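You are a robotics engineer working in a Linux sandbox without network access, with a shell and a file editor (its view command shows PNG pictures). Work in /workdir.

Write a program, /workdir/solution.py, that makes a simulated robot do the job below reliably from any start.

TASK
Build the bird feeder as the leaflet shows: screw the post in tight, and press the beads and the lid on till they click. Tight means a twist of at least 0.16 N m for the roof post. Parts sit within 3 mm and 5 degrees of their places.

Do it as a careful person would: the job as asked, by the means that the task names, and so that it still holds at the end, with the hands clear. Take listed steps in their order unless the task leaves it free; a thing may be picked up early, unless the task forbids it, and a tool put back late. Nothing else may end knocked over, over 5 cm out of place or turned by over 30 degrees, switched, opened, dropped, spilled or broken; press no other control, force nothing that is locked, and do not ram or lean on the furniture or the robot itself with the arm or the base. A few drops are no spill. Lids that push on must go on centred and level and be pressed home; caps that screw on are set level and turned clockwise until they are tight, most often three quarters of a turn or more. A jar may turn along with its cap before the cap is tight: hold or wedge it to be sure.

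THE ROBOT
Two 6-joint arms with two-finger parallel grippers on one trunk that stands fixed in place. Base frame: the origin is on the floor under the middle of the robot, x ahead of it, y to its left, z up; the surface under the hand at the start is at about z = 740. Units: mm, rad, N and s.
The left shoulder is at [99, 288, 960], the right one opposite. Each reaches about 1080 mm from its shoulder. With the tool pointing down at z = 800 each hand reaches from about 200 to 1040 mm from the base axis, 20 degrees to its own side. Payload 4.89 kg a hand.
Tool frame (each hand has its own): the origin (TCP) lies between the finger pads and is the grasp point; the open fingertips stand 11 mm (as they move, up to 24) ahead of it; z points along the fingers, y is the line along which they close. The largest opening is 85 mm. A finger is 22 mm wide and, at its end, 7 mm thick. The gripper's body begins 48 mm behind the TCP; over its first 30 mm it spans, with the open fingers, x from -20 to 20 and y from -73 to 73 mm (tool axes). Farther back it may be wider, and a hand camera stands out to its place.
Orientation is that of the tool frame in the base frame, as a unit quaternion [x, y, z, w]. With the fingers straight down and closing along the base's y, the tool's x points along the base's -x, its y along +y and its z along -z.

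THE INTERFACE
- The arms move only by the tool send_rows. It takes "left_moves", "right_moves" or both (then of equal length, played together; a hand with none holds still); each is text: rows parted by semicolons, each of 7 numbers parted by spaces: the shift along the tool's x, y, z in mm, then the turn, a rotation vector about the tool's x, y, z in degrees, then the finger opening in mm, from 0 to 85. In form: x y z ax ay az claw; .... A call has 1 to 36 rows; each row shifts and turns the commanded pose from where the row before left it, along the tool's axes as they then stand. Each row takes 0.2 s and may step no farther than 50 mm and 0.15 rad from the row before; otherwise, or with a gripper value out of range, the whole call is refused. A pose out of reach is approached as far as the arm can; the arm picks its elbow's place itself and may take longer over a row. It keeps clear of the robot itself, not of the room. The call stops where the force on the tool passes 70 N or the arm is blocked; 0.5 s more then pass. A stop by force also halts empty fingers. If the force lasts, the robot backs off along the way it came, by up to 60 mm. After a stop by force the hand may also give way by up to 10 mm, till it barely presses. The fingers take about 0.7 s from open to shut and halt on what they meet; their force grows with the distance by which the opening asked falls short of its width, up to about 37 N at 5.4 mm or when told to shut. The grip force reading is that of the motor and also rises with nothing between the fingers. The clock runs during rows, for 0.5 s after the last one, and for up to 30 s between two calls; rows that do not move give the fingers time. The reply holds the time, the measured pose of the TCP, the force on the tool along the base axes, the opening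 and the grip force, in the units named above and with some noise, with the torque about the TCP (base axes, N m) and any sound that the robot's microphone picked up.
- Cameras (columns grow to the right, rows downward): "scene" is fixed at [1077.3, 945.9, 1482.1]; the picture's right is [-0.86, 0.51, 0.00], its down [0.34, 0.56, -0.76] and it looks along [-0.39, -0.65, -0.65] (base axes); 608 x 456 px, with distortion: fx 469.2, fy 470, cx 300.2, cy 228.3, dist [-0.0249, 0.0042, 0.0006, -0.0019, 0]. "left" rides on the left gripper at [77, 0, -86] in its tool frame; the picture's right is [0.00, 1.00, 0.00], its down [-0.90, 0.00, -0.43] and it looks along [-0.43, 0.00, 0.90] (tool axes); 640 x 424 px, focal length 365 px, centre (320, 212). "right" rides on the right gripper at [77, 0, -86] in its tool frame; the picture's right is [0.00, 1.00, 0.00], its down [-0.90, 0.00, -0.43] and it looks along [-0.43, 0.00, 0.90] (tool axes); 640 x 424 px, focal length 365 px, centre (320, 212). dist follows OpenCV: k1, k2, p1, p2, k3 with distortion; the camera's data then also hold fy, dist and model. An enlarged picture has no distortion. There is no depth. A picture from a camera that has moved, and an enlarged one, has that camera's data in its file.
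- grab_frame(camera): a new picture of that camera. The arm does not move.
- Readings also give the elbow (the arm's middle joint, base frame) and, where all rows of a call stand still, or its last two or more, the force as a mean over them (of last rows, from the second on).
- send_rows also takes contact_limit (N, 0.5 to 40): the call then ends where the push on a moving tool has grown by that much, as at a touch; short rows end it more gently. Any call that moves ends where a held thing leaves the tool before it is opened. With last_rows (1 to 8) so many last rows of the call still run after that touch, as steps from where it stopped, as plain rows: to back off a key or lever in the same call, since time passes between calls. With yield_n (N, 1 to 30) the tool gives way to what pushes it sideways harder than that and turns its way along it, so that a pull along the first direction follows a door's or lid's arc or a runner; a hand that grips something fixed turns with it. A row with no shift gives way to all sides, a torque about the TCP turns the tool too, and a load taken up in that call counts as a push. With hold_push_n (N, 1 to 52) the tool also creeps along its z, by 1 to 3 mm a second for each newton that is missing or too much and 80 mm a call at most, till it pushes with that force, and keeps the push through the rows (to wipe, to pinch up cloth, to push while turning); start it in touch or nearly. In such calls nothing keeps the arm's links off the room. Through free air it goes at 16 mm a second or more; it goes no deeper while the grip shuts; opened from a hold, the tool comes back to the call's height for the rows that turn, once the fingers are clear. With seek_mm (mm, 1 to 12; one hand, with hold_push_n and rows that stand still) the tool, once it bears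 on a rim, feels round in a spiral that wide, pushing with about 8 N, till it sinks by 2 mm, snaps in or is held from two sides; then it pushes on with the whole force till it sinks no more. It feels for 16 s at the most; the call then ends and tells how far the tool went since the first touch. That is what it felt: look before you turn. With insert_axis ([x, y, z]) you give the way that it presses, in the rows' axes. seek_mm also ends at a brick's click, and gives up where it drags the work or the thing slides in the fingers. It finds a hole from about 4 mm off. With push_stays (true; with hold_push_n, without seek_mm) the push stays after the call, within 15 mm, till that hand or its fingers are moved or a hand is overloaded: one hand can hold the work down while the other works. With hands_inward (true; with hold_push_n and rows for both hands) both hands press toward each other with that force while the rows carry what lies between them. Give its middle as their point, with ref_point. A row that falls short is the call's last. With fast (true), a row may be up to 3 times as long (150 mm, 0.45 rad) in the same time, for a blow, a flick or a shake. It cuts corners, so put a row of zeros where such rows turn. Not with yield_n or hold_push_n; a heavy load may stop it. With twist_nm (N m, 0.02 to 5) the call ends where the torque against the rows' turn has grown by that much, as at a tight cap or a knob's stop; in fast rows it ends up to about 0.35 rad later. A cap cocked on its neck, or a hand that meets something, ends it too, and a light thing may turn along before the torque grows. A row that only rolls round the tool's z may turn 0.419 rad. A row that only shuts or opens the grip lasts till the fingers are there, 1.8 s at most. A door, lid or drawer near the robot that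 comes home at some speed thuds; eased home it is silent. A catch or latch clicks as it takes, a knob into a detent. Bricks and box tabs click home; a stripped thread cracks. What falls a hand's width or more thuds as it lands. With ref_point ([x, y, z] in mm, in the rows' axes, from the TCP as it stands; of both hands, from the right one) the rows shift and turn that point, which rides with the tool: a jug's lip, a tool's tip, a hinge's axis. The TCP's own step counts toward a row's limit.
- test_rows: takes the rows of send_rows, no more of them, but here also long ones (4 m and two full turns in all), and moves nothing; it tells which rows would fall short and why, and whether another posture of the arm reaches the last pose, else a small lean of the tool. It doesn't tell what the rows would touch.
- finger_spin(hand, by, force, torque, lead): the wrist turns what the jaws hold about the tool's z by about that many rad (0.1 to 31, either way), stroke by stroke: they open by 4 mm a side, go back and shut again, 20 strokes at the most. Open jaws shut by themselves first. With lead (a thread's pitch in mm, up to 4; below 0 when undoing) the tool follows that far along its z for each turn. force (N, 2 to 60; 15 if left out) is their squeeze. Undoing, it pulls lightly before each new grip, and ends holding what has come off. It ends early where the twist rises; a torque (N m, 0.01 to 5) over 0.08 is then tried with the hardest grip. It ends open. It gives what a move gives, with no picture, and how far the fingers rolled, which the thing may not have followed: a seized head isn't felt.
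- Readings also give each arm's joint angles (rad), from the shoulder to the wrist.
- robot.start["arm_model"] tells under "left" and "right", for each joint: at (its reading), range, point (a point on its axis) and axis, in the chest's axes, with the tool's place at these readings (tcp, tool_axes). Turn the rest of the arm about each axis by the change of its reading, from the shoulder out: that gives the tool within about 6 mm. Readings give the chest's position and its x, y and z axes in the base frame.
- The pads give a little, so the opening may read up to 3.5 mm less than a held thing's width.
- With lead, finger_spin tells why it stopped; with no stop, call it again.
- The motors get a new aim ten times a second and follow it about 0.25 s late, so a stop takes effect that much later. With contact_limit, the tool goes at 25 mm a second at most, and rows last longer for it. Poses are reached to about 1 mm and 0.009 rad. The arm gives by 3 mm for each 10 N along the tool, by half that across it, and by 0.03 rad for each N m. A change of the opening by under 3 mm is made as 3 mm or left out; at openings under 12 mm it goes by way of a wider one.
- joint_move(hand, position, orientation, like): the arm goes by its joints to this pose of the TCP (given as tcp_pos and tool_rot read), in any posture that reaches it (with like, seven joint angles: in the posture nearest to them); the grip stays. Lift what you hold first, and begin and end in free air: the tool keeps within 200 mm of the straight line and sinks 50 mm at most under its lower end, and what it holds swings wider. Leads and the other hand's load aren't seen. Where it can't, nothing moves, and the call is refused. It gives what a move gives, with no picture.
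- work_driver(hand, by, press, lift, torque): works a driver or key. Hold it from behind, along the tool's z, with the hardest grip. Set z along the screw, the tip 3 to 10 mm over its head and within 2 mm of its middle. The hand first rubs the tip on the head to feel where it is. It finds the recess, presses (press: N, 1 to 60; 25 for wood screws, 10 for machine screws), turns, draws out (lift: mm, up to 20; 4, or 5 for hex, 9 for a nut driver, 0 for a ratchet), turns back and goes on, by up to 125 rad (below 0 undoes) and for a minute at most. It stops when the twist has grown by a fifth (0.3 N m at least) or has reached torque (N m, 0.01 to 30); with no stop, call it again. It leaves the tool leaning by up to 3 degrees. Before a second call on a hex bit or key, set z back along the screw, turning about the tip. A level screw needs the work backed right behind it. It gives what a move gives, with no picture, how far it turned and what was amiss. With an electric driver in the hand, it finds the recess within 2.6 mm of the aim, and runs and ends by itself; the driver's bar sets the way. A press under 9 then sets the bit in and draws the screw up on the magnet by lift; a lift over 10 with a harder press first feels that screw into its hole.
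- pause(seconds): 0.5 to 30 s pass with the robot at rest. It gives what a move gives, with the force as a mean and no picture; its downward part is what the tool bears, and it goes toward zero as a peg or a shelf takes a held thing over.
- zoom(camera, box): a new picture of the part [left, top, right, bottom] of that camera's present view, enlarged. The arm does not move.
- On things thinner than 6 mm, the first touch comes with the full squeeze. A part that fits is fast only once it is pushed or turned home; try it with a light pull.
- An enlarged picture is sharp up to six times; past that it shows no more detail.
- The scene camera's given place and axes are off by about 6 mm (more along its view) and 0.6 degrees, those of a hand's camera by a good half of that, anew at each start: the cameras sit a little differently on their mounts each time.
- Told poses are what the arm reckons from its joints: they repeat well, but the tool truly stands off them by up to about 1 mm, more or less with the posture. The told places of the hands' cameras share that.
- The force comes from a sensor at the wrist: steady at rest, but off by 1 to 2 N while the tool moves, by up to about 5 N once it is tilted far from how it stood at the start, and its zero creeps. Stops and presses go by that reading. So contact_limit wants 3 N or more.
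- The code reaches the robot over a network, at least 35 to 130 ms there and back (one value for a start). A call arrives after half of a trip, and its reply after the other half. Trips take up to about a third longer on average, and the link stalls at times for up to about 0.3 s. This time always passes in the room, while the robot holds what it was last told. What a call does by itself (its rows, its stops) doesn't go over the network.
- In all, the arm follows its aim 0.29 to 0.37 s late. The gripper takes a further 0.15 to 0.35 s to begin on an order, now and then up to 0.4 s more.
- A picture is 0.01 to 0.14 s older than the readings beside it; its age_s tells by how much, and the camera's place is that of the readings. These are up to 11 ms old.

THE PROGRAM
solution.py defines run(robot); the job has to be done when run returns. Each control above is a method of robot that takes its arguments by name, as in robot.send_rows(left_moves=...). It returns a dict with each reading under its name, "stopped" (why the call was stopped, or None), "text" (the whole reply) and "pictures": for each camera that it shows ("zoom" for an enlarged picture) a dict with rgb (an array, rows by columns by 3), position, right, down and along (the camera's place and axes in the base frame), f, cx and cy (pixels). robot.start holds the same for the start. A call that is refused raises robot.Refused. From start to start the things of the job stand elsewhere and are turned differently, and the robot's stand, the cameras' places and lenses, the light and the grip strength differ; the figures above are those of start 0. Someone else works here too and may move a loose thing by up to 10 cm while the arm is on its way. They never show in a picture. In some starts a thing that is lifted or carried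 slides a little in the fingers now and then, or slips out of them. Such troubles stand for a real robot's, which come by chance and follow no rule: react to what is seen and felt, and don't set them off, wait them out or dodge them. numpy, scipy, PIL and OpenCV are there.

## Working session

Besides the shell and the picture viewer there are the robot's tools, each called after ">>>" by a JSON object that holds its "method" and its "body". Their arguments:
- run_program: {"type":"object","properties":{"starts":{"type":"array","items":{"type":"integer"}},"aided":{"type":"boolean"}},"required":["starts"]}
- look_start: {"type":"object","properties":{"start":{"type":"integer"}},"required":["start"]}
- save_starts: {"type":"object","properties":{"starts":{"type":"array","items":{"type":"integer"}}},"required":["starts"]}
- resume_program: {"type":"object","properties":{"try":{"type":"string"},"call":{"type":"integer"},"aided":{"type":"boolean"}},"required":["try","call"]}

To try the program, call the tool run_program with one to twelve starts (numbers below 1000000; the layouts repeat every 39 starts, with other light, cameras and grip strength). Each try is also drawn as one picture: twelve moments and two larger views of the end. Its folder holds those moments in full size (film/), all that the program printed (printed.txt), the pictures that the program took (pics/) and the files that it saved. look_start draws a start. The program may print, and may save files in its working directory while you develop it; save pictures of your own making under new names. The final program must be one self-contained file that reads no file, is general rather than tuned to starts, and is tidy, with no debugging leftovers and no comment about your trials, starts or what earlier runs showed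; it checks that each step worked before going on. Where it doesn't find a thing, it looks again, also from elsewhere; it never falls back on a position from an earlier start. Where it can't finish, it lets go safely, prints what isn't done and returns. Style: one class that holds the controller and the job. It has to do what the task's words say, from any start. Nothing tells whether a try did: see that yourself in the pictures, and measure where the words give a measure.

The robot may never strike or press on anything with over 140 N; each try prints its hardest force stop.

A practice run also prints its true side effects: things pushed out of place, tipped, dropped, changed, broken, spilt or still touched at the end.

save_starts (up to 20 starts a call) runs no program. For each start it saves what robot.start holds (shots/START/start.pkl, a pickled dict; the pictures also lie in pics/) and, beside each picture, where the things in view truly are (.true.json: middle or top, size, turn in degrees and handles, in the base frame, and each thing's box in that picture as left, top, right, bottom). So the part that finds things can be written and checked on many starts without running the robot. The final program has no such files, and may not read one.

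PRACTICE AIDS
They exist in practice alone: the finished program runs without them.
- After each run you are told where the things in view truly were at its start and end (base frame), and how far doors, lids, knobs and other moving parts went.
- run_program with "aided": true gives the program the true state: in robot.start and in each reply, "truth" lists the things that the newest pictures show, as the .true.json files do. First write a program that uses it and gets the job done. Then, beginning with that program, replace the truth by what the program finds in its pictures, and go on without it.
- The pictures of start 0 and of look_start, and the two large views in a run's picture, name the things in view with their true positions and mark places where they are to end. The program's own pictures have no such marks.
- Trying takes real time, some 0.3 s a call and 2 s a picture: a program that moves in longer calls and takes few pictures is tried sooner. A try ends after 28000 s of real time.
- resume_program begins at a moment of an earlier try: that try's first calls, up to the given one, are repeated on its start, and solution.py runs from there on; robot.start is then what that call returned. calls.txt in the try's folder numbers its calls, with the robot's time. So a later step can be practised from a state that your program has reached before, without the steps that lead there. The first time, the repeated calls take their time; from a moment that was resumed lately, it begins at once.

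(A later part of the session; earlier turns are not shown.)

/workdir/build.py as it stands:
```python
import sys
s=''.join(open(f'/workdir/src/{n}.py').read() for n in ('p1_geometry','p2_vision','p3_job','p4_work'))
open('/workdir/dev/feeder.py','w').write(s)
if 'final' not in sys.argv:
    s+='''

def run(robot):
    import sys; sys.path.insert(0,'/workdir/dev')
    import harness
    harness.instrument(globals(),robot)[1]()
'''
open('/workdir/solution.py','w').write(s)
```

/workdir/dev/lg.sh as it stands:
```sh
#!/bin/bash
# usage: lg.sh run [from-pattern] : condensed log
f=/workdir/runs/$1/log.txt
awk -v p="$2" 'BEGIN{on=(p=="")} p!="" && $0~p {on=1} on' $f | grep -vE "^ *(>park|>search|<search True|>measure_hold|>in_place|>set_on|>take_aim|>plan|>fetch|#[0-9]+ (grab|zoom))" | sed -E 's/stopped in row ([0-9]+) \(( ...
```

>>> {"method": "run_program", "body": {"starts": [14,92,131,170,209,81,90,93]}}

```text
start 14: the program ran to its end; ended at 1159 s after 447 calls; force stops 0; side effects: none; picture: runs/035_start14/film.png
truly, at the start (base frame, mm): feeder board middle [894.0, -122.0, 780.0], turned -82.0 degrees; seed cup middle [648.0, -12.0, 763.0], turned -177.0 degrees; seed cup middle [695.0, 81.0, 763.0], turned -58.0 degrees; thread spool middle [741.0, -206.0, 754.0], turned -47.0 degrees; thread spool middle [887.0, -462.0, 754.0], turned 120.0 degrees; thread spool middle [740.0, -137.0, 754.0], turned 98.0 degrees; thread spool middle [823.0, -447.0, 754.0], turned 89.0 degrees; long rail middle [661.0, -314.0, 746.0], turned 91.0 degrees; long rail middle [908.0, -338.0, 746.0], turned -7.0 degrees; short rail middle [942.0, -398.0, 746.0], turned -4.0 degrees; short rail middle [988.0, -475.0, 746.0], turned -27.0 degrees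; roof post middle [742.0, 190.0, 754.0], turned 63.0 degrees; wooden bead middle [783.0, 294.0, 751.0], turned 73.0 degrees; wooden bead middle [734.0, -338.0, 751.0], turned 24.0 degrees; wooden bead middle [769.0, -422.0, 751.0], turned 31.0 degrees; wooden bead middle [688.0, -160.0, 751.0], turned 154.0 degrees
truly, at the end (base frame, mm): feeder board middle [882.0, -128.0, 780.0], turned -92.0 degrees; seed cup middle [881.0, -174.0, 774.0], turned -152.0 degrees; seed cup middle [884.0, -82.0, 774.0], turned -146.0 degrees; thread spool middle [830.0, -42.0, 772.0], turned -117.0 degrees; thread spool middle [940.0, -45.0, 772.0], turned 163.0 degrees; thread spool middle [825.0, -212.0, 772.0], turned 110.0 degrees; thread spool middle [935.0, -215.0, 772.0], turned 97.0 degrees; long rail middle [937.0, -129.0, 792.0], turned 88.0 degrees; long rail middle [828.0, -127.0, 792.0], turned 88.0 degrees; short rail middle [879.0, -213.0, 804.0], turned -2.0 degrees; short rail middle [884.0, -43.0, 804.0], turned -2.0 degrees; roof post middle [882.0, -128.0, 826.0], turned 160.0 degrees; wooden bead middle [940.0, -45.0, 821.0], turned 25.0 degrees; wooden bead middle [935.0, -215.0, 821.0], turned 20.0 degrees; wooden bead middle [830.0, -42.0, 821.0], turned 45.0 degrees; wooden bead middle [825.0, -212.0, 821.0], turned 139.0 degrees
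The bird feeder is built.

start 92: the program ran to its end; ended at 1158 s after 462 calls; force stops 0; side effects: none; picture: runs/035_start92/film.png
truly, at the start (base frame, mm): feeder board middle [894.0, -122.0, 780.0], turned -82.0 degrees; seed cup middle [648.0, -12.0, 763.0], turned -177.0 degrees; seed cup middle [695.0, 81.0, 763.0], turned -58.0 degrees; thread spool middle [741.0, -206.0, 754.0], turned -47.0 degrees; thread spool middle [887.0, -462.0, 754.0], turned 120.0 degrees; thread spool middle [740.0, -137.0, 754.0], turned 98.0 degrees; thread spool middle [823.0, -447.0, 754.0], turned 89.0 degrees; long rail middle [661.0, -314.0, 746.0], turned 91.0 degrees; long rail middle [908.0, -338.0, 746.0], turned -7.0 degrees; short rail middle [942.0, -398.0, 746.0], turned -4.0 degrees; short rail middle [988.0, -475.0, 746.0], turned -27.0 degrees; roof post middle [742.0, 190.0, 754.0], turned 63.0 degrees; wooden bead middle [783.0, 294.0, 751.0], turned 73.0 degrees; wooden bead middle [734.0, -338.0, 751.0], turned 24.0 degrees; wooden bead middle [769.0, -422.0, 751.0], turned 31.0 degrees; wooden bead middle [688.0, -160.0, 751.0], turned 154.0 degrees
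truly, at the end (base frame, mm): feeder board middle [853.0, -132.0, 780.0], turned -81.0 degrees; seed cup middle [860.0, -177.0, 774.0], turned -138.0 degrees; seed cup middle [846.0, -86.0, 774.0], turned -139.0 degrees; thread spool middle [812.0, -224.0, 772.0], turned -8.0 degrees; thread spool middle [896.0, -40.0, 772.0], turned 174.0 degrees; thread spool middle [787.0, -56.0, 772.0], turned 60.0 degrees; thread spool middle [921.0, -208.0, 772.0], turned 100.0 degrees; long rail middle [907.0, -125.0, 792.0], turned 99.0 degrees; long rail middle [800.0, -141.0, 792.0], turned 99.0 degrees; short rail middle [866.0, -216.0, 804.0], turned 9.0 degrees; short rail middle [840.0, -48.0, 804.0], turned 8.0 degrees; roof post middle [853.0, -132.0, 826.0], turned 173.0 degrees; wooden bead middle [895.0, -40.0, 821.0], turned 29.0 degrees; wooden bead middle [786.0, -56.0, 821.0], turned 31.0 degrees; wooden bead middle [920.0, -208.0, 821.0], turned 55.0 degrees; wooden bead middle [811.0, -224.0, 821.0], turned 149.0 degrees
The bird feeder is built.

start 131: the program ran to its end; ended at 1209 s after 453 calls; force stops 0; side effects: none; picture: runs/035_start131/film.png
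truly, at the start (base frame, mm): feeder board middle [894.0, -122.0, 780.0], turned -82.0 degrees; seed cup middle [648.0, -12.0, 763.0], turned -177.0 degrees; seed cup middle [695.0, 81.0, 763.0], turned -58.0 degrees; thread spool middle [741.0, -206.0, 754.0], turned -47.0 degrees; thread spool middle [887.0, -462.0, 754.0], turned 120.0 degrees; thread spool middle [740.0, -137.0, 754.0], turned 98.0 degrees; thread spool middle [823.0, -447.0, 754.0], turned 89.0 degrees; long rail middle [661.0, -314.0, 746.0], turned 91.0 degrees; long rail middle [908.0, -338.0, 746.0], turned -7.0 degrees; short rail middle [942.0, -398.0, 746.0], turned -4.0 degrees; short rail middle [988.0, -475.0, 746.0], turned -27.0 degrees; roof post middle [742.0, 190.0, 754.0], turned 63.0 degrees; wooden bead middle [783.0, 294.0, 751.0], turned 73.0 degrees; wooden bead middle [734.0, -338.0, 751.0], turned 24.0 degrees; wooden bead middle [769.0, -422.0, 751.0], turned 31.0 degrees; wooden bead middle [688.0, -160.0, 751.0], turned 154.0 degrees
truly, at the end (base frame, mm): feeder board middle [856.0, -139.0, 780.0], turned -85.0 degrees; seed cup middle [853.0, -93.0, 774.0], turned 97.0 degrees; seed cup middle [861.0, -185.0, 774.0], turned -18.0 degrees; thread spool middle [810.0, -229.0, 772.0], turned -11.0 degrees; thread spool middle [904.0, -49.0, 772.0], turned 170.0 degrees; thread spool middle [794.0, -59.0, 772.0], turned 57.0 degrees; long rail middle [911.0, -134.0, 792.0], turned 95.0 degrees; long rail middle [802.0, -144.0, 792.0], turned 95.0 degrees; short rail middle [865.0, -223.0, 804.0], turned 6.0 degrees; short rail middle [848.0, -54.0, 804.0], turned 5.0 degrees; roof post middle [856.0, -139.0, 826.0], turned 157.0 degrees; wooden bead middle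 [903.0, -49.0, 821.0], turned 29.0 degrees; wooden bead middle [794.0, -59.0, 821.0], turned 52.0 degrees; wooden bead middle [809.0, -229.0, 821.0], turned 145.0 degrees; pot lid middle [856.0, -139.0, 907.0], turned -127.0 degrees
The bird feeder is built.

start 170: the program ran to its end; ended at 1323 s after 638 calls; force stops 0; side effects: none; picture: runs/035_start170/film.png
truly, at the start (base frame, mm): feeder board middle [894.0, -122.0, 780.0], turned -82.0 degrees; seed cup middle [648.0, -12.0, 763.0], turned -177.0 degrees; seed cup middle [695.0, 81.0, 763.0], turned -58.0 degrees; thread spool middle [741.0, -206.0, 754.0], turned -47.0 degrees; thread spool middle [887.0, -462.0, 754.0], turned 120.0 degrees; thread spool middle [740.0, -137.0, 754.0], turned 98.0 degrees; thread spool middle [823.0, -447.0, 754.0], turned 89.0 degrees; long rail middle [661.0, -314.0, 746.0], turned 91.0 degrees; long rail middle [908.0, -338.0, 746.0], turned -7.0 degrees; short rail middle [942.0, -398.0, 746.0], turned -4.0 degrees; short rail middle [988.0, -475.0, 746.0], turned -27.0 degrees; roof post middle [742.0, 190.0, 754.0], turned 63.0 degrees; wooden bead middle [783.0, 294.0, 751.0], turned 73.0 degrees; wooden bead middle [734.0, -338.0, 751.0], turned 24.0 degrees; wooden bead middle [769.0, -422.0, 751.0], turned 31.0 degrees; wooden bead middle [688.0, -160.0, 751.0], turned 154.0 degrees
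truly, at the end (base frame, mm): feeder board middle [869.0, -135.0, 780.0], turned -86.0 degrees; seed cup middle [873.0, -182.0, 774.0], turned -144.0 degrees; seed cup middle [867.0, -89.0, 774.0], turned -146.0 degrees; thread spool middle [810.0, -54.0, 772.0], turned -73.0 degrees; thread spool middle [919.0, -47.0, 772.0], turned 169.0 degrees; thread spool middle [820.0, -223.0, 772.0], turned 116.0 degrees; thread spool middle [930.0, -216.0, 772.0], turned 101.0 degrees; long rail middle [925.0, -131.0, 792.0], turned 93.0 degrees; long rail middle [815.0, -139.0, 792.0], turned 94.0 degrees; short rail middle [874.0, -220.0, 804.0], turned 3.0 degrees; short rail middle [864.0, -51.0, 804.0], turned 3.0 degrees; roof post middle [869.0, -135.0, 826.0], turned 155.0 degrees; wooden bead middle [919.0, -47.0, 821.0], turned 30.0 degrees; wooden bead middle [929.0, -216.0, 821.0], turned 27.0 degrees; wooden bead middle [809.0, -54.0, 821.0], turned 49.0 degrees; wooden bead middle [820.0, -223.0, 821.0], turned 143.0 degrees
The bird feeder is built.

start 209: the program ran to its end; ended at 1177 s after 444 calls; force stops 0; side effects: none; picture: runs/035_start209/film.png
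truly, at the start (base frame, mm): feeder board middle [894.0, -122.0, 780.0], turned -82.0 degrees; seed cup middle [648.0, -12.0, 763.0], turned -177.0 degrees; seed cup middle [695.0, 81.0, 763.0], turned -58.0 degrees; thread spool middle [741.0, -206.0, 754.0], turned -47.0 degrees; thread spool middle [887.0, -462.0, 754.0], turned 120.0 degrees; thread spool middle [740.0, -137.0, 754.0], turned 98.0 degrees; thread spool middle [823.0, -447.0, 754.0], turned 89.0 degrees; long rail middle [661.0, -314.0, 746.0], turned 91.0 degrees; long rail middle [908.0, -338.0, 746.0], turned -7.0 degrees; short rail middle [942.0, -398.0, 746.0], turned -4.0 degrees; short rail middle [988.0, -475.0, 746.0], turned -27.0 degrees; roof post middle [742.0, 190.0, 754.0], turned 63.0 degrees; wooden bead middle [783.0, 294.0, 751.0], turned 73.0 degrees; wooden bead middle [734.0, -338.0, 751.0], turned 24.0 degrees; wooden bead middle [769.0, -422.0, 751.0], turned 31.0 degrees; wooden bead middle [688.0, -160.0, 751.0], turned 154.0 degrees
truly, at the end (base frame, mm): feeder board middle [873.0, -131.0, 780.0], turned -82.0 degrees; seed cup middle [879.0, -178.0, 774.0], turned -140.0 degrees; seed cup middle [866.0, -84.0, 774.0], turned -139.0 degrees; thread spool middle [806.0, -54.0, 772.0], turned -68.0 degrees; thread spool middle [915.0, -39.0, 772.0], turned -165.0 degrees; thread spool middle [830.0, -223.0, 772.0], turned 61.0 degrees; long rail middle [927.0, -123.0, 792.0], turned 98.0 degrees; long rail middle [819.0, -138.0, 792.0], turned 98.0 degrees; short rail middle [860.0, -47.0, 804.0], turned 9.0 degrees; roof post middle [873.0, -131.0, 826.0], turned 172.0 degrees; wooden bead middle [915.0, -39.0, 821.0], turned 30.0 degrees; wooden bead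 middle [806.0, -55.0, 821.0], turned 31.0 degrees; pot lid middle [873.0, -131.0, 907.0], turned -112.0 degrees
The bird feeder is built.

start 81: the program ran to its end; ended at 1014 s after 390 calls; force stops 0; side effects: none; picture: runs/035_start81/film.png
truly, at the start (base frame, mm): feeder board middle [753.0, 216.0, 780.0], turned -135.0 degrees; seed cup middle [962.0, 464.0, 763.0], turned -106.0 degrees; seed cup middle [994.0, 556.0, 763.0], turned -22.0 degrees; thread spool middle [544.0, 293.0, 754.0], turned -56.0 degrees; thread spool middle [491.0, 98.0, 754.0], turned 44.0 degrees; thread spool middle [424.0, 129.0, 754.0], turned -46.0 degrees; thread spool middle [633.0, 315.0, 754.0], turned 84.0 degrees; long rail middle [664.0, 48.0, 746.0], turned -44.0 degrees; long rail middle [679.0, 97.0, 746.0], turned -47.0 degrees; short rail middle [630.0, -15.0, 746.0], turned 140.0 degrees; short rail middle [458.0, 16.0, 746.0], turned -27.0 degrees; roof post middle [865.0, 159.0, 754.0], turned -70.0 degrees; wooden bead middle [953.0, 307.0, 751.0], turned -32.0 degrees; wooden bead middle [664.0, 348.0, 751.0], turned 39.0 degrees; wooden bead middle [503.0, 202.0, 751.0], turned 88.0 degrees; wooden bead middle [826.0, 438.0, 751.0], turned 72.0 degrees
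truly, at the end (base frame, mm): feeder board middle [754.0, 218.0, 780.0], turned -135.0 degrees; seed cup middle [721.0, 185.0, 774.0], turned -109.0 degrees; thread spool middle [776.0, 317.0, 772.0], turned -133.0 degrees; thread spool middle [733.0, 119.0, 772.0], turned 10.0 degrees; thread spool middle [655.0, 197.0, 772.0], turned 53.0 degrees; long rail middle [715.0, 257.0, 792.0], turned 45.0 degrees; long rail middle [793.0, 179.0, 792.0], turned 45.0 degrees; short rail middle [694.0, 158.0, 804.0], turned 135.0 degrees; short rail middle [815.0, 278.0, 804.0], turned -46.0 degrees; roof post middle [754.0, 218.0, 826.0], turned 162.0 degrees; wooden bead middle [776.0, 317.0, 821.0], turned -7.0 degrees; wooden bead middle [733.0, 119.0, 821.0], turned 60.0 degrees; wooden bead middle [655.0, 197.0, 821.0], turned 14.0 degrees; pot lid middle [754.0, 218.0, 908.0], turned -121.0 degrees
The bird feeder is built.

start 90: the program ran to its end; ended at 1131 s after 433 calls; force stops 0; side effects: none; picture: runs/035_start90/film.png
truly, at the start (base frame, mm): feeder board middle [682.0, 145.0, 780.0], turned -135.0 degrees; seed cup middle [738.0, 318.0, 763.0], turned 60.0 degrees; seed cup middle [681.0, 429.0, 763.0], turned -10.0 degrees; thread spool middle [610.0, -92.0, 754.0], turned 39.0 degrees; thread spool middle [588.0, 268.0, 754.0], turned -77.0 degrees; thread spool middle [383.0, 136.0, 754.0], turned -178.0 degrees; thread spool middle [517.0, 101.0, 754.0], turned -49.0 degrees; long rail middle [724.0, -1.0, 746.0], turned 58.0 degrees; long rail middle [519.0, 32.0, 746.0], turned -45.0 degrees; short rail middle [534.0, -94.0, 746.0], turned -50.0 degrees; short rail middle [482.0, -173.0, 746.0], turned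 -45.0 degrees; roof post middle [872.0, 133.0, 754.0], turned -57.0 degrees; wooden bead middle [631.0, 307.0, 751.0], turned -124.0 degrees; wooden bead middle [767.0, 498.0, 751.0], turned -112.0 degrees; wooden bead middle [558.0, 182.0, 751.0], turned -134.0 degrees; wooden bead middle [457.0, -30.0, 751.0], turned -149.0 degrees
truly, at the end (base frame, mm): feeder board middle [682.0, 145.0, 780.0], turned -135.0 degrees; seed cup middle [650.0, 112.0, 774.0], turned -9.0 degrees; thread spool middle [661.0, 46.0, 772.0], turned 8.0 degrees; thread spool middle [703.0, 243.0, 772.0], turned 52.0 degrees; thread spool middle [584.0, 123.0, 772.0], turned -56.0 degrees; long rail middle [722.0, 106.0, 792.0], turned 45.0 degrees; long rail middle [644.0, 184.0, 792.0], turned 45.0 degrees; short rail middle [623.0, 85.0, 804.0], turned -45.0 degrees; short rail middle [742.0, 205.0, 804.0], turned -45.0 degrees; roof post middle [682.0, 145.0, 826.0], turned 151.0 degrees; wooden bead middle [703.0, 244.0, 821.0], turned -169.0 degrees; wooden bead middle [781.0, 166.0, 821.0], turned -172.0 degrees; wooden bead middle [583.0, 123.0, 821.0], turned -134.0 degrees; wooden bead middle [661.0, 45.0, 821.0], turned -164.0 degrees; pot lid middle [683.0, 145.0, 908.0], turned 15.0 degrees
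The bird feeder is built.

start 93: the program ran to its end; ended at 1026 s after 402 calls; force stops 0; side effects: none; picture: runs/035_start93/film.png
truly, at the start (base frame, mm): feeder board middle [788.0, 256.0, 780.0], turned -34.0 degrees; seed cup middle [885.0, 511.0, 763.0], turned 119.0 degrees; seed cup middle [956.0, 599.0, 763.0], turned 132.0 degrees; thread spool middle [638.0, 166.0, 754.0], turned -104.0 degrees; thread spool middle [529.0, -2.0, 754.0], turned -180.0 degrees; thread spool middle [547.0, -76.0, 754.0], turned -51.0 degrees; thread spool middle [392.0, 53.0, 754.0], turned 154.0 degrees; long rail middle [631.0, 78.0, 746.0], turned -46.0 degrees; long rail middle [704.0, -49.0, 746.0], turned -45.0 degrees; short rail middle [563.0, 84.0, 746.0], turned 130.0 degrees; short rail middle [634.0, -56.0, 746.0], turned -51.0 degrees; roof post middle [739.0, 434.0, 807.0], turned 130.0 degrees; wooden bead middle [824.0, 426.0, 751.0], turned 131.0 degrees; wooden bead middle [683.0, 140.0, 751.0], turned -72.0 degrees; wooden bead middle [436.0, 25.0, 751.0], turned -172.0 degrees; wooden bead middle [423.0, 122.0, 751.0], turned -13.0 degrees
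truly, at the end (base frame, mm): feeder board middle [789.0, 261.0, 780.0], turned -37.0 degrees; seed cup middle [752.0, 289.0, 774.0], turned 97.0 degrees; seed cup middle [826.0, 235.0, 774.0], turned -125.0 degrees; thread spool middle [688.0, 267.0, 772.0], turned -65.0 degrees; thread spool middle [890.0, 254.0, 772.0], turned 16.0 degrees; thread spool middle [753.0, 355.0, 772.0], turned -107.0 degrees; long rail middle [755.0, 217.0, 792.0], turned -37.0 degrees; long rail middle [821.0, 305.0, 792.0], turned -37.0 degrees; short rail middle [721.0, 311.0, 804.0], turned -127.0 degrees; short rail middle [857.0, 211.0, 804.0], turned 53.0 degrees; roof post middle [789.0, 261.0, 826.0], turned 114.0 degrees; wooden bead middle [753.0, 356.0, 821.0], turned 168.0 degrees; wooden bead middle [687.0, 268.0, 821.0], turned -3.0 degrees; wooden bead middle [890.0, 255.0, 821.0], turned -91.0 degrees; pot lid middle [789.0, 261.0, 907.0], turned -159.0 degrees
The bird feeder is built.
```

```bash
cd /workdir/dev; python3 summ.py 035 | cut -c1-500
```

```text
035_start131 END cpu 164 | rearr post#17; fetch=None post#17; fetch=None post#17; rearr post#30; fetch=False post#50; screw#138 T0.28 True; fetch=None long rail#253; fetch=None long rail#263; DROP lid#408; fetch=False lid#410; DROP lid#424; take_aim=False lid#424; set_on=None lid#424 | The bird feeder is built.
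035_start14 END cpu 118 | rearr post#20; fetch=None post#20; fetch=None post#20; rearr post#37; screw#133 T0.27 True; fetch=None long rail#238; fetch=None long rail#248; seek short rail#301[-0.1,-4.3,-17.7]; seek short rail#312[0.6,0.8,-0.5] #312 r t841 n2 {'hold_push_n': 10, 'seek; seek lid#423[1.9,2.8,-8.5]; seek lid#437[0.0,2.9,-8.6] | The bird feeder is built.
035_start170 END cpu 120 | rearr post#20; fetch=None post#20; fetch=None post#20; rearr post#36; screw#343 T0.3 True; fetch=False cup#366; fetch=None long rail#460; fetch=None long rail#470 | The bird feeder is built.
035_start209 END cpu 122 | rearr post#20; fetch=None post#20; fetch=None post#35; rearr post#49; screw#155 T0.31 True; fetch=None long rail#267; fetch=None long rail#277; seek bead#411[0.5,-4.1,-3.8] #411 r t1097 n2 {'hold_push_n': 10, 'see | The bird feeder is built.
035_start81 END cpu 101 | rearr post#25; fetch=None post#25; fetch=None post#25; rearr post#41; screw#116 T0.28 True; fetch=False long rail#232 | The bird feeder is built.
035_start90 END cpu 133 | rearr post#25; screw#106 T0.27 True; DROP spool#149; take_aim=False spool#149; set_on=None spool#149; rearr spool#157 | The bird feeder is built.
035_start92 END cpu 108 | rearr post#17; fetch=None post#17; fetch=None post#17; rearr post#34; screw#171 T0.27 True; fetch=None long rail#277; fetch=None long rail#287 | The bird feeder is built.
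035_start93 END cpu 126 | screw#114 T0.31 True; DROP lid#367; take_aim=False lid#367; set_on=None lid#367 | The bird feeder is built.
```

```bash
cd /workdir/dev; W=150 ./lg.sh 035_start170 '>screw_in' | head -36; echo ....; grep -c "" /dev/null; awk '/>screw_in/,/<screw_in/' ../runs/035_start170/log.txt | grep -c "o3[78]\."; W=170 ./lg.sh 035_start14 '>pull_board' | head -18
```

```text
  >screw_in post<895.1 -122.9 782.0 y8.2 t0.9>
   #64 r t160 n4  p[893.7, -121.5, 872.6] F[0.0, -1.4, 4.2] T0.06 o25.2 
   #65 r t162 n3  p[893.7, -121.5, 872.6] F[-0.5, -1.0, 7.2] T0.04 o25.2 
   #66 r t166 n14 {'twist_nm': 0.08} p[894.8, -121.4, 872.4] F[-1.3, -0.7, 6.7] T0.06 o25.2 
   #67 r t168 n1  p[894.8, -121.5, 872.4] F[-0.5, -0.6, 0.4] T0.03 o38.1 
   #68 r t169 n2  p[895.0, -121.7, 869.2] F[-0.1, -0.7, 0.0] T0.04 o38.1 
   #69 r t175 n25  p[895.7, -123.9, 868.8] F[-0.7, 0.6, -0.7] T-0.01 o38.1 
   #70 r t176 n1  p[895.7, -123.8, 868.9] F[2.0, 1.3, 0.0] T-0.04 o25.9 
   #71 r t178 n4  p[895.6, -123.9, 868.8] F[3.6, 1.8, 6.0] T-0.05 o25.9 
   #72 r t183 n36 {'twist_nm': 0.08} p[893.5, -125.0, 868.1] F[1.4, 0.2, 0.7] T0.03 o25.5 STOP15 the torque grew by the amount asked; the commanded po
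   #73 r t184 n5  p[893.5, -125.0, 868.1] F[-0.1, 0.1, 5.6] T0.01 o25.5 
   #74 r t186 n3  p[893.5, -125.0, 868.1] F[-0.6, -0.2, 8.9] T0.0 o25.5 
   #75 r t187 n2  p[893.4, -125.1, 868.1] F[-0.3, -0.2, 9.0] T0.05 o25.5 
   #76 r t188 n2  p[893.4, -125.0, 868.1] F[-1.1, -0.5, 8.2] T0.04 o25.5 
   #77 r t189 n2  p[893.3, -125.0, 868.1] F[-0.6, -0.7, 7.7] T0.04 o25.5 
   #78 r t190 n2  p[893.2, -125.0, 868.1] F[-0.3, -0.6, 8.2] T0.04 o25.5 
   #79 r t191 n2  p[893.1, -125.0, 868.1] F[-0.5, -1.2, 7.6] T0.05 o25.5 
   #80 r t192 n2  p[893.0, -124.9, 868.1] F[-0.1, -1.7, 7.9] T0.06 o25.5 
   #81 r t193 n2  p[893.0, -125.0, 868.2] F[-1.3, -1.4, 8.7] T0.04 o25.5 
   #82 r t194 n2  p[892.9, -124.9, 868.1] F[-0.3, -1.7, 8.6] T0.06 o25.5 
   #83 r t195 n2  p[892.8, -124.9, 868.1] F[-0.1, -1.5, 8.5] T0.03 o25.5 
   #84 r t196 n2  p[892.7, -124.8, 868.1] F[-0.3, -1.8, 8.8] T0.05 o25.5 
   #85 r t198 n2  p[892.6, -124.7, 868.1] F[-0.1, -1.9, 8.6] T0.07 o25.5 
   #86 r t199 n2  p[892.5, -124.7, 868.1] F[-0.3, -1.8, 8.3] T0.04 o25.5 
   #87 r t200 n2  p[892.5, -124.5, 868.2] F[0.3, -2.0, 8.7] T0.08 o25.5 
   #88 r t201 n2  p[892.5, -124.4, 868.2] F[-0.5, -1.3, 7.8] T0.07 o25.5 
   #89 r t203 n1  p[892.5, -124.4, 868.2] F[0.7, -0.8, -0.3] T0.05 o38.1 
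   #90 r t204 n2  p[892.4, -124.5, 867.0] F[0.2, -0.5, -0.5] T0.02 o38.1 
   #91 r t207 n12  p[897.1, -124.9, 867.1] F[0.5, 0.4, -0.7] T0.02 o38.1 
   #92 r t208 n1  p[896.6, -125.3, 867.0] F[-2.8, -0.9, -0.1] T0.01 o26.6 
   #93 r t210 n4  p[896.3, -125.5, 867.1] F[-2.4, -0.2, 2.3] T0.02 o26.6 
   #94 r t211 n3  p[896.4, -125.5, 867.1] F[-6.1, -1.8, 6.7] T-0.01 o26.3 
   #95 r t216 n36 {'twist_nm': 0.08} p[894.3, -125.5, 866.6] F[-1.7, -0.8, -0.3] T-0.01 o26.3 STOP11 the torque grew by the amount asked; the commande
   #96 r t218 n5  p[894.2, -125.5, 866.5] F[-2.6, -0.6, 6.2] T-0.03 o26.3 
   #97 r t219 n3  p[894.2, -125.5, 866.4] F[-2.8, -0.9, 7.8] T-0.01 o26.3 
   #98 r t220 n2  p[894.3, -125.5, 866.4] F[-3.0, -1.4, 9.0] T0.0 o27.4 
....
0
39
  >pull_board long rail<661.8 -315.4 740.0 y-269.6 t0.0> [30,45]
   >helpful_pull long rail<661.8 -315.4 740.0 y-269.6 t0.0> [30,45]
    >can_seat long rail<661.8 -315.4 740.0 y-269.6 t0.0>
    <can_seat True #248
   <helpful_pull <-28.3 -9.9 0.0 y0.0 t0.0> #248
   <plan [<894.5 -126.9 758.0 y6.0 t0.0>,<-2.1 0.0 109.2 y0.0 t170.0>] #248
   #249 r t674 n20  p[893.3, -127.6, 921.3] F[-0.3, -0.7, 0.5] T0.01 o38.4 
   #251 r t679 n15 {'contact_limit': 6} p[893.1, -127.5, 866.0] F[0.0, -0.5, 0.9] T0.01 o38.4 
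   #252 r t681 n1  p[892.8, -126.0, 866.5] F[-1.3, 3.3, 2.0] T0.02 o27.1 
   #253 r t683 n9 {'contact_limit': 15} p[866.7, -138.3, 866.6] F[4.8, 1.1, 2.5] T-0.01 o27.1 
   #254 r t685 n1  p[866.7, -138.3, 866.6] F[0.4, -0.7, 1.0] T0.01 o37.5 
   #255 r t687 n4  p[865.0, -137.9, 920.7] F[-0.3, -0.4, 0.5] T-0.01 o37.5 
  <pull_board True #256
 <make_way True #256
 >mount_part long rail<661.8 -315.4 740.0 y-269.6 t0.0>
   <plan [<661.8 -315.4 740.0 y-89.6 t0.0>,<45.7 0.0 28.2 y0.0 t170.0>] #256
   #257 r t694 n24  p[663.3, -361.3, 821.7] F[0.1, -0.2, 0.4] T0.0 o27.6 
   #259 r t698 n11 {'contact_limit': 6} p[662.4, -361.1, 769.1] F[0.4, -0.2, -0.2] T0.01 o27.6 
```

```bash
cd /workdir/dev; W=330 ./lg.sh 035_start14 '#29[3-9] ' | head -26 | sed "s/'insert_axis': [^}]*//"; W=420 ./lg.sh 035_start209 '#40[3-9] ' | head -24 | sed "s/'insert_axis': [^}]*//"
```

```text
    #293 r t782 n36  p[748.9, -215.4, 908.6] F[-0.3, -0.5, 0.2] T-0.01 o17.9 
    #294 r t786 n19  p[839.4, -57.2, 858.5] F[-4.3, -1.4, 2.2] T-0.04 o17.9 
    <measure_hold True short rail d[2.7, -0.95, 9.3] rot[0.0, 10.2, 0.1]
   <take_aim True board<874.5 -133.7 740.0 y-267.5 t0.0>
   #297 r t790 n6  p[844.5, -48.9, 856.5] F[-0.2, -0.2, 1.0] T0.01 o17.9 
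   #298 r t791 n5  p[843.5, -49.1, 856.9] F[-0.2, -0.7, 1.1] T0.02 o17.9 
   #299 r t793 n24 {'contact_limit': 4} p[843.4, -49.1, 852.3] F[0.3, -0.5, 2.8] T0.02 o17.9 STOP8 touch
   #300 r t795 n20 {'contact_limit': 10} p[843.4, -49.0, 852.1] F[0.0, -0.5, 3.0] T0.03 o17.9 STOP6 touch
   #301 r t808 n2 {'hold_push_n': 10, 'seek_mm': 4, } p[843.4, -53.2, 834.3] F[-0.8, -1.1, 3.7] T0.02 o17.9 the right tool went since the first touch: [-0.1, -4.3, -17.7] | STOP2 it sank and bears again, or is held from two sides; the commanded pose i
   #302 r t809 n3  p[844.1, -52.9, 861.4] F[0.3, -0.3, 0.4] T-0.01 o17.9 
    #303 r t812 n13  p[842.8, -49.5, 865.5] F[-0.2, -0.4, 1.0] T-0.01 o17.9 
    <measure_hold True short rail d[-2.6, -0.01, -3.32] rot[0.0, -8.6, 0.0]
   <take_aim True board<880.1 -130.6 740.0 y89.9 t0.0>
   #306 r t815 n5  p[857.1, -44.6, 856.3] F[-0.1, -0.3, 0.9] T0.0 o17.9 
   #307 r t817 n4  p[856.1, -44.8, 857.0] F[-0.1, -0.3, 1.1] T0.0 o17.9 
   #308 r t818 n4  p[856.0, -45.0, 856.1] F[0.1, -0.1, 0.8] T-0.01 o17.9 
   #309 r t820 n4  p[857.3, -44.6, 856.7] F[0.0, -0.6, 0.4] T0.0 o17.9 
   #310 r t822 n24 {'contact_limit': 4} p[857.7, -44.3, 852.2] F[0.3, -0.4, 1.3] T-0.01 o17.9 STOP9 touch
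   #311 r t824 n20 {'contact_limit': 10} p[856.9, -44.4, 851.3] F[0.1, -0.1, 1.3] T-0.02 o17.9 STOP6 touch
   #312 r t841 n2 {'hold_push_n': 10, 'seek_mm': 4, } p[857.8, -43.8, 850.5] F[-2.6, 0.4, 9.0] T-0.01 o17.9 the right tool went since the first touch: [0.6, 0.8, -0.5]
   #313 r t842 n2  p[858.1, -44.5, 857.1] F[-0.1, 0.2, 0.2] T-0.03 o17.9 
    #314 r t846 n13  p[856.1, -45.5, 865.6] F[0.7, -0.2, 0.2] T-0.01 o17.9 
    <measure_hold True short rail d[0.07, 0.18, -1.12] rot[-0.0, -0.6, -0.0]
   <take_aim True board<883.3 -129.5 740.0 y88.1 t0.0>
   #317 r t849 n5  p[863.1, -42.8, 855.7] F[0.4, -0.3, 0.8] T0.01 o17.9 
   #318 r t854 n24 {'contact_limit': 4} p[863.2, -42.3, 828.8] F[0.8, -0.3, 1.5] T0.0 o17.9 STOP23 touch
    <measure_hold True bead d[0.18, 0.57, 0.12] rot[0.0, 0.0, -0.0]
    #405 r t1070 n17  p[900.8, -39.8, 861.4] F[1.8, -1.5, 0.5] T0.13 o21.2 
   <take_aim True board<869.1 -128.5 740.0 y-262.6 t0.0>
   #406 r t1071 n4  p[900.6, -38.8, 852.8] F[2.3, -0.9, 0.0] T0.07 o21.2 
   #407 r t1073 n4  p[901.0, -39.8, 852.7] F[2.2, -1.0, 0.1] T0.1 o21.2 
   #408 r t1074 n4  p[900.6, -38.9, 852.8] F[2.2, -1.1, -0.1] T0.1 o21.2 
   #409 r t1076 n20 {'contact_limit': 4} p[900.6, -38.8, 850.2] F[2.2, -0.9, 1.1] T0.1 o21.2 STOP7 touch
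   #410 r t1079 n18 {'contact_limit': 10} p[900.6, -38.7, 850.1] F[2.6, -1.3, 1.0] T0.15 o21.2 STOP10 touch
   #411 r t1097 n2 {'hold_push_n': 10, 'seek_mm': 4, } p[900.6, -42.7, 838.2] F[7.5, 6.9, 7.7] T0.18 o21.2 the right tool went since the first touch: [0.5, -4.1, -3.8]
  <set_on <85.0 -55.0 70.0 y-90.0 t0.0> #411
  #412 r t1099 n1  p[900.6, -42.6, 838.3] F[2.0, -0.5, -0.4] T0.07 o32.0 
  #413 r t1100 n4  p[899.1, -45.1, 886.8] F[1.8, -0.9, -0.8] T0.11 o32.0 
  <in_place True board<872.2 -129.5 740.0 y-263.3 t0.0>
  >press_home bead<916.9 -38.7 810.0 y6.7 t0.0>
   #415 r t1104 n9  p[921.9, -37.2, 889.7] F[1.8, -0.1, -0.6] T0.02 o32.0 
   #416 r t1105 n1  p[921.9, -37.3, 889.7] F[1.2, -0.1, -0.5] T0.02 o0.0 
   #418 r t1108 n5  p[921.5, -37.6, 862.6] F[0.8, 0.4, 0.6] T0.0 o0.0 
   #419 r t1110 n4  p[921.1, -37.4, 862.8] F[0.5, 0.4, -0.6] T0.01 o0.0 
   #420 r t1114 n19 {'contact_limit': 24} p[921.1, -37.1, 857.3] F[-0.4, -0.4, 16.9] T0.0 o0.0 heard: snap
   #421 r t1115 n3  p[920.9, -37.1, 881.3] F[1.0, 0.1, -0.1] T-0.01 o0.0 
  <press_home True #421
 <mount_part True #421
<do_step None #421
>do_step lid
```

```bash
cd /workdir; rm -rf tmp/src_036; cp -r src tmp/src_036; python3 build.py
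```

```text
(no output)
```

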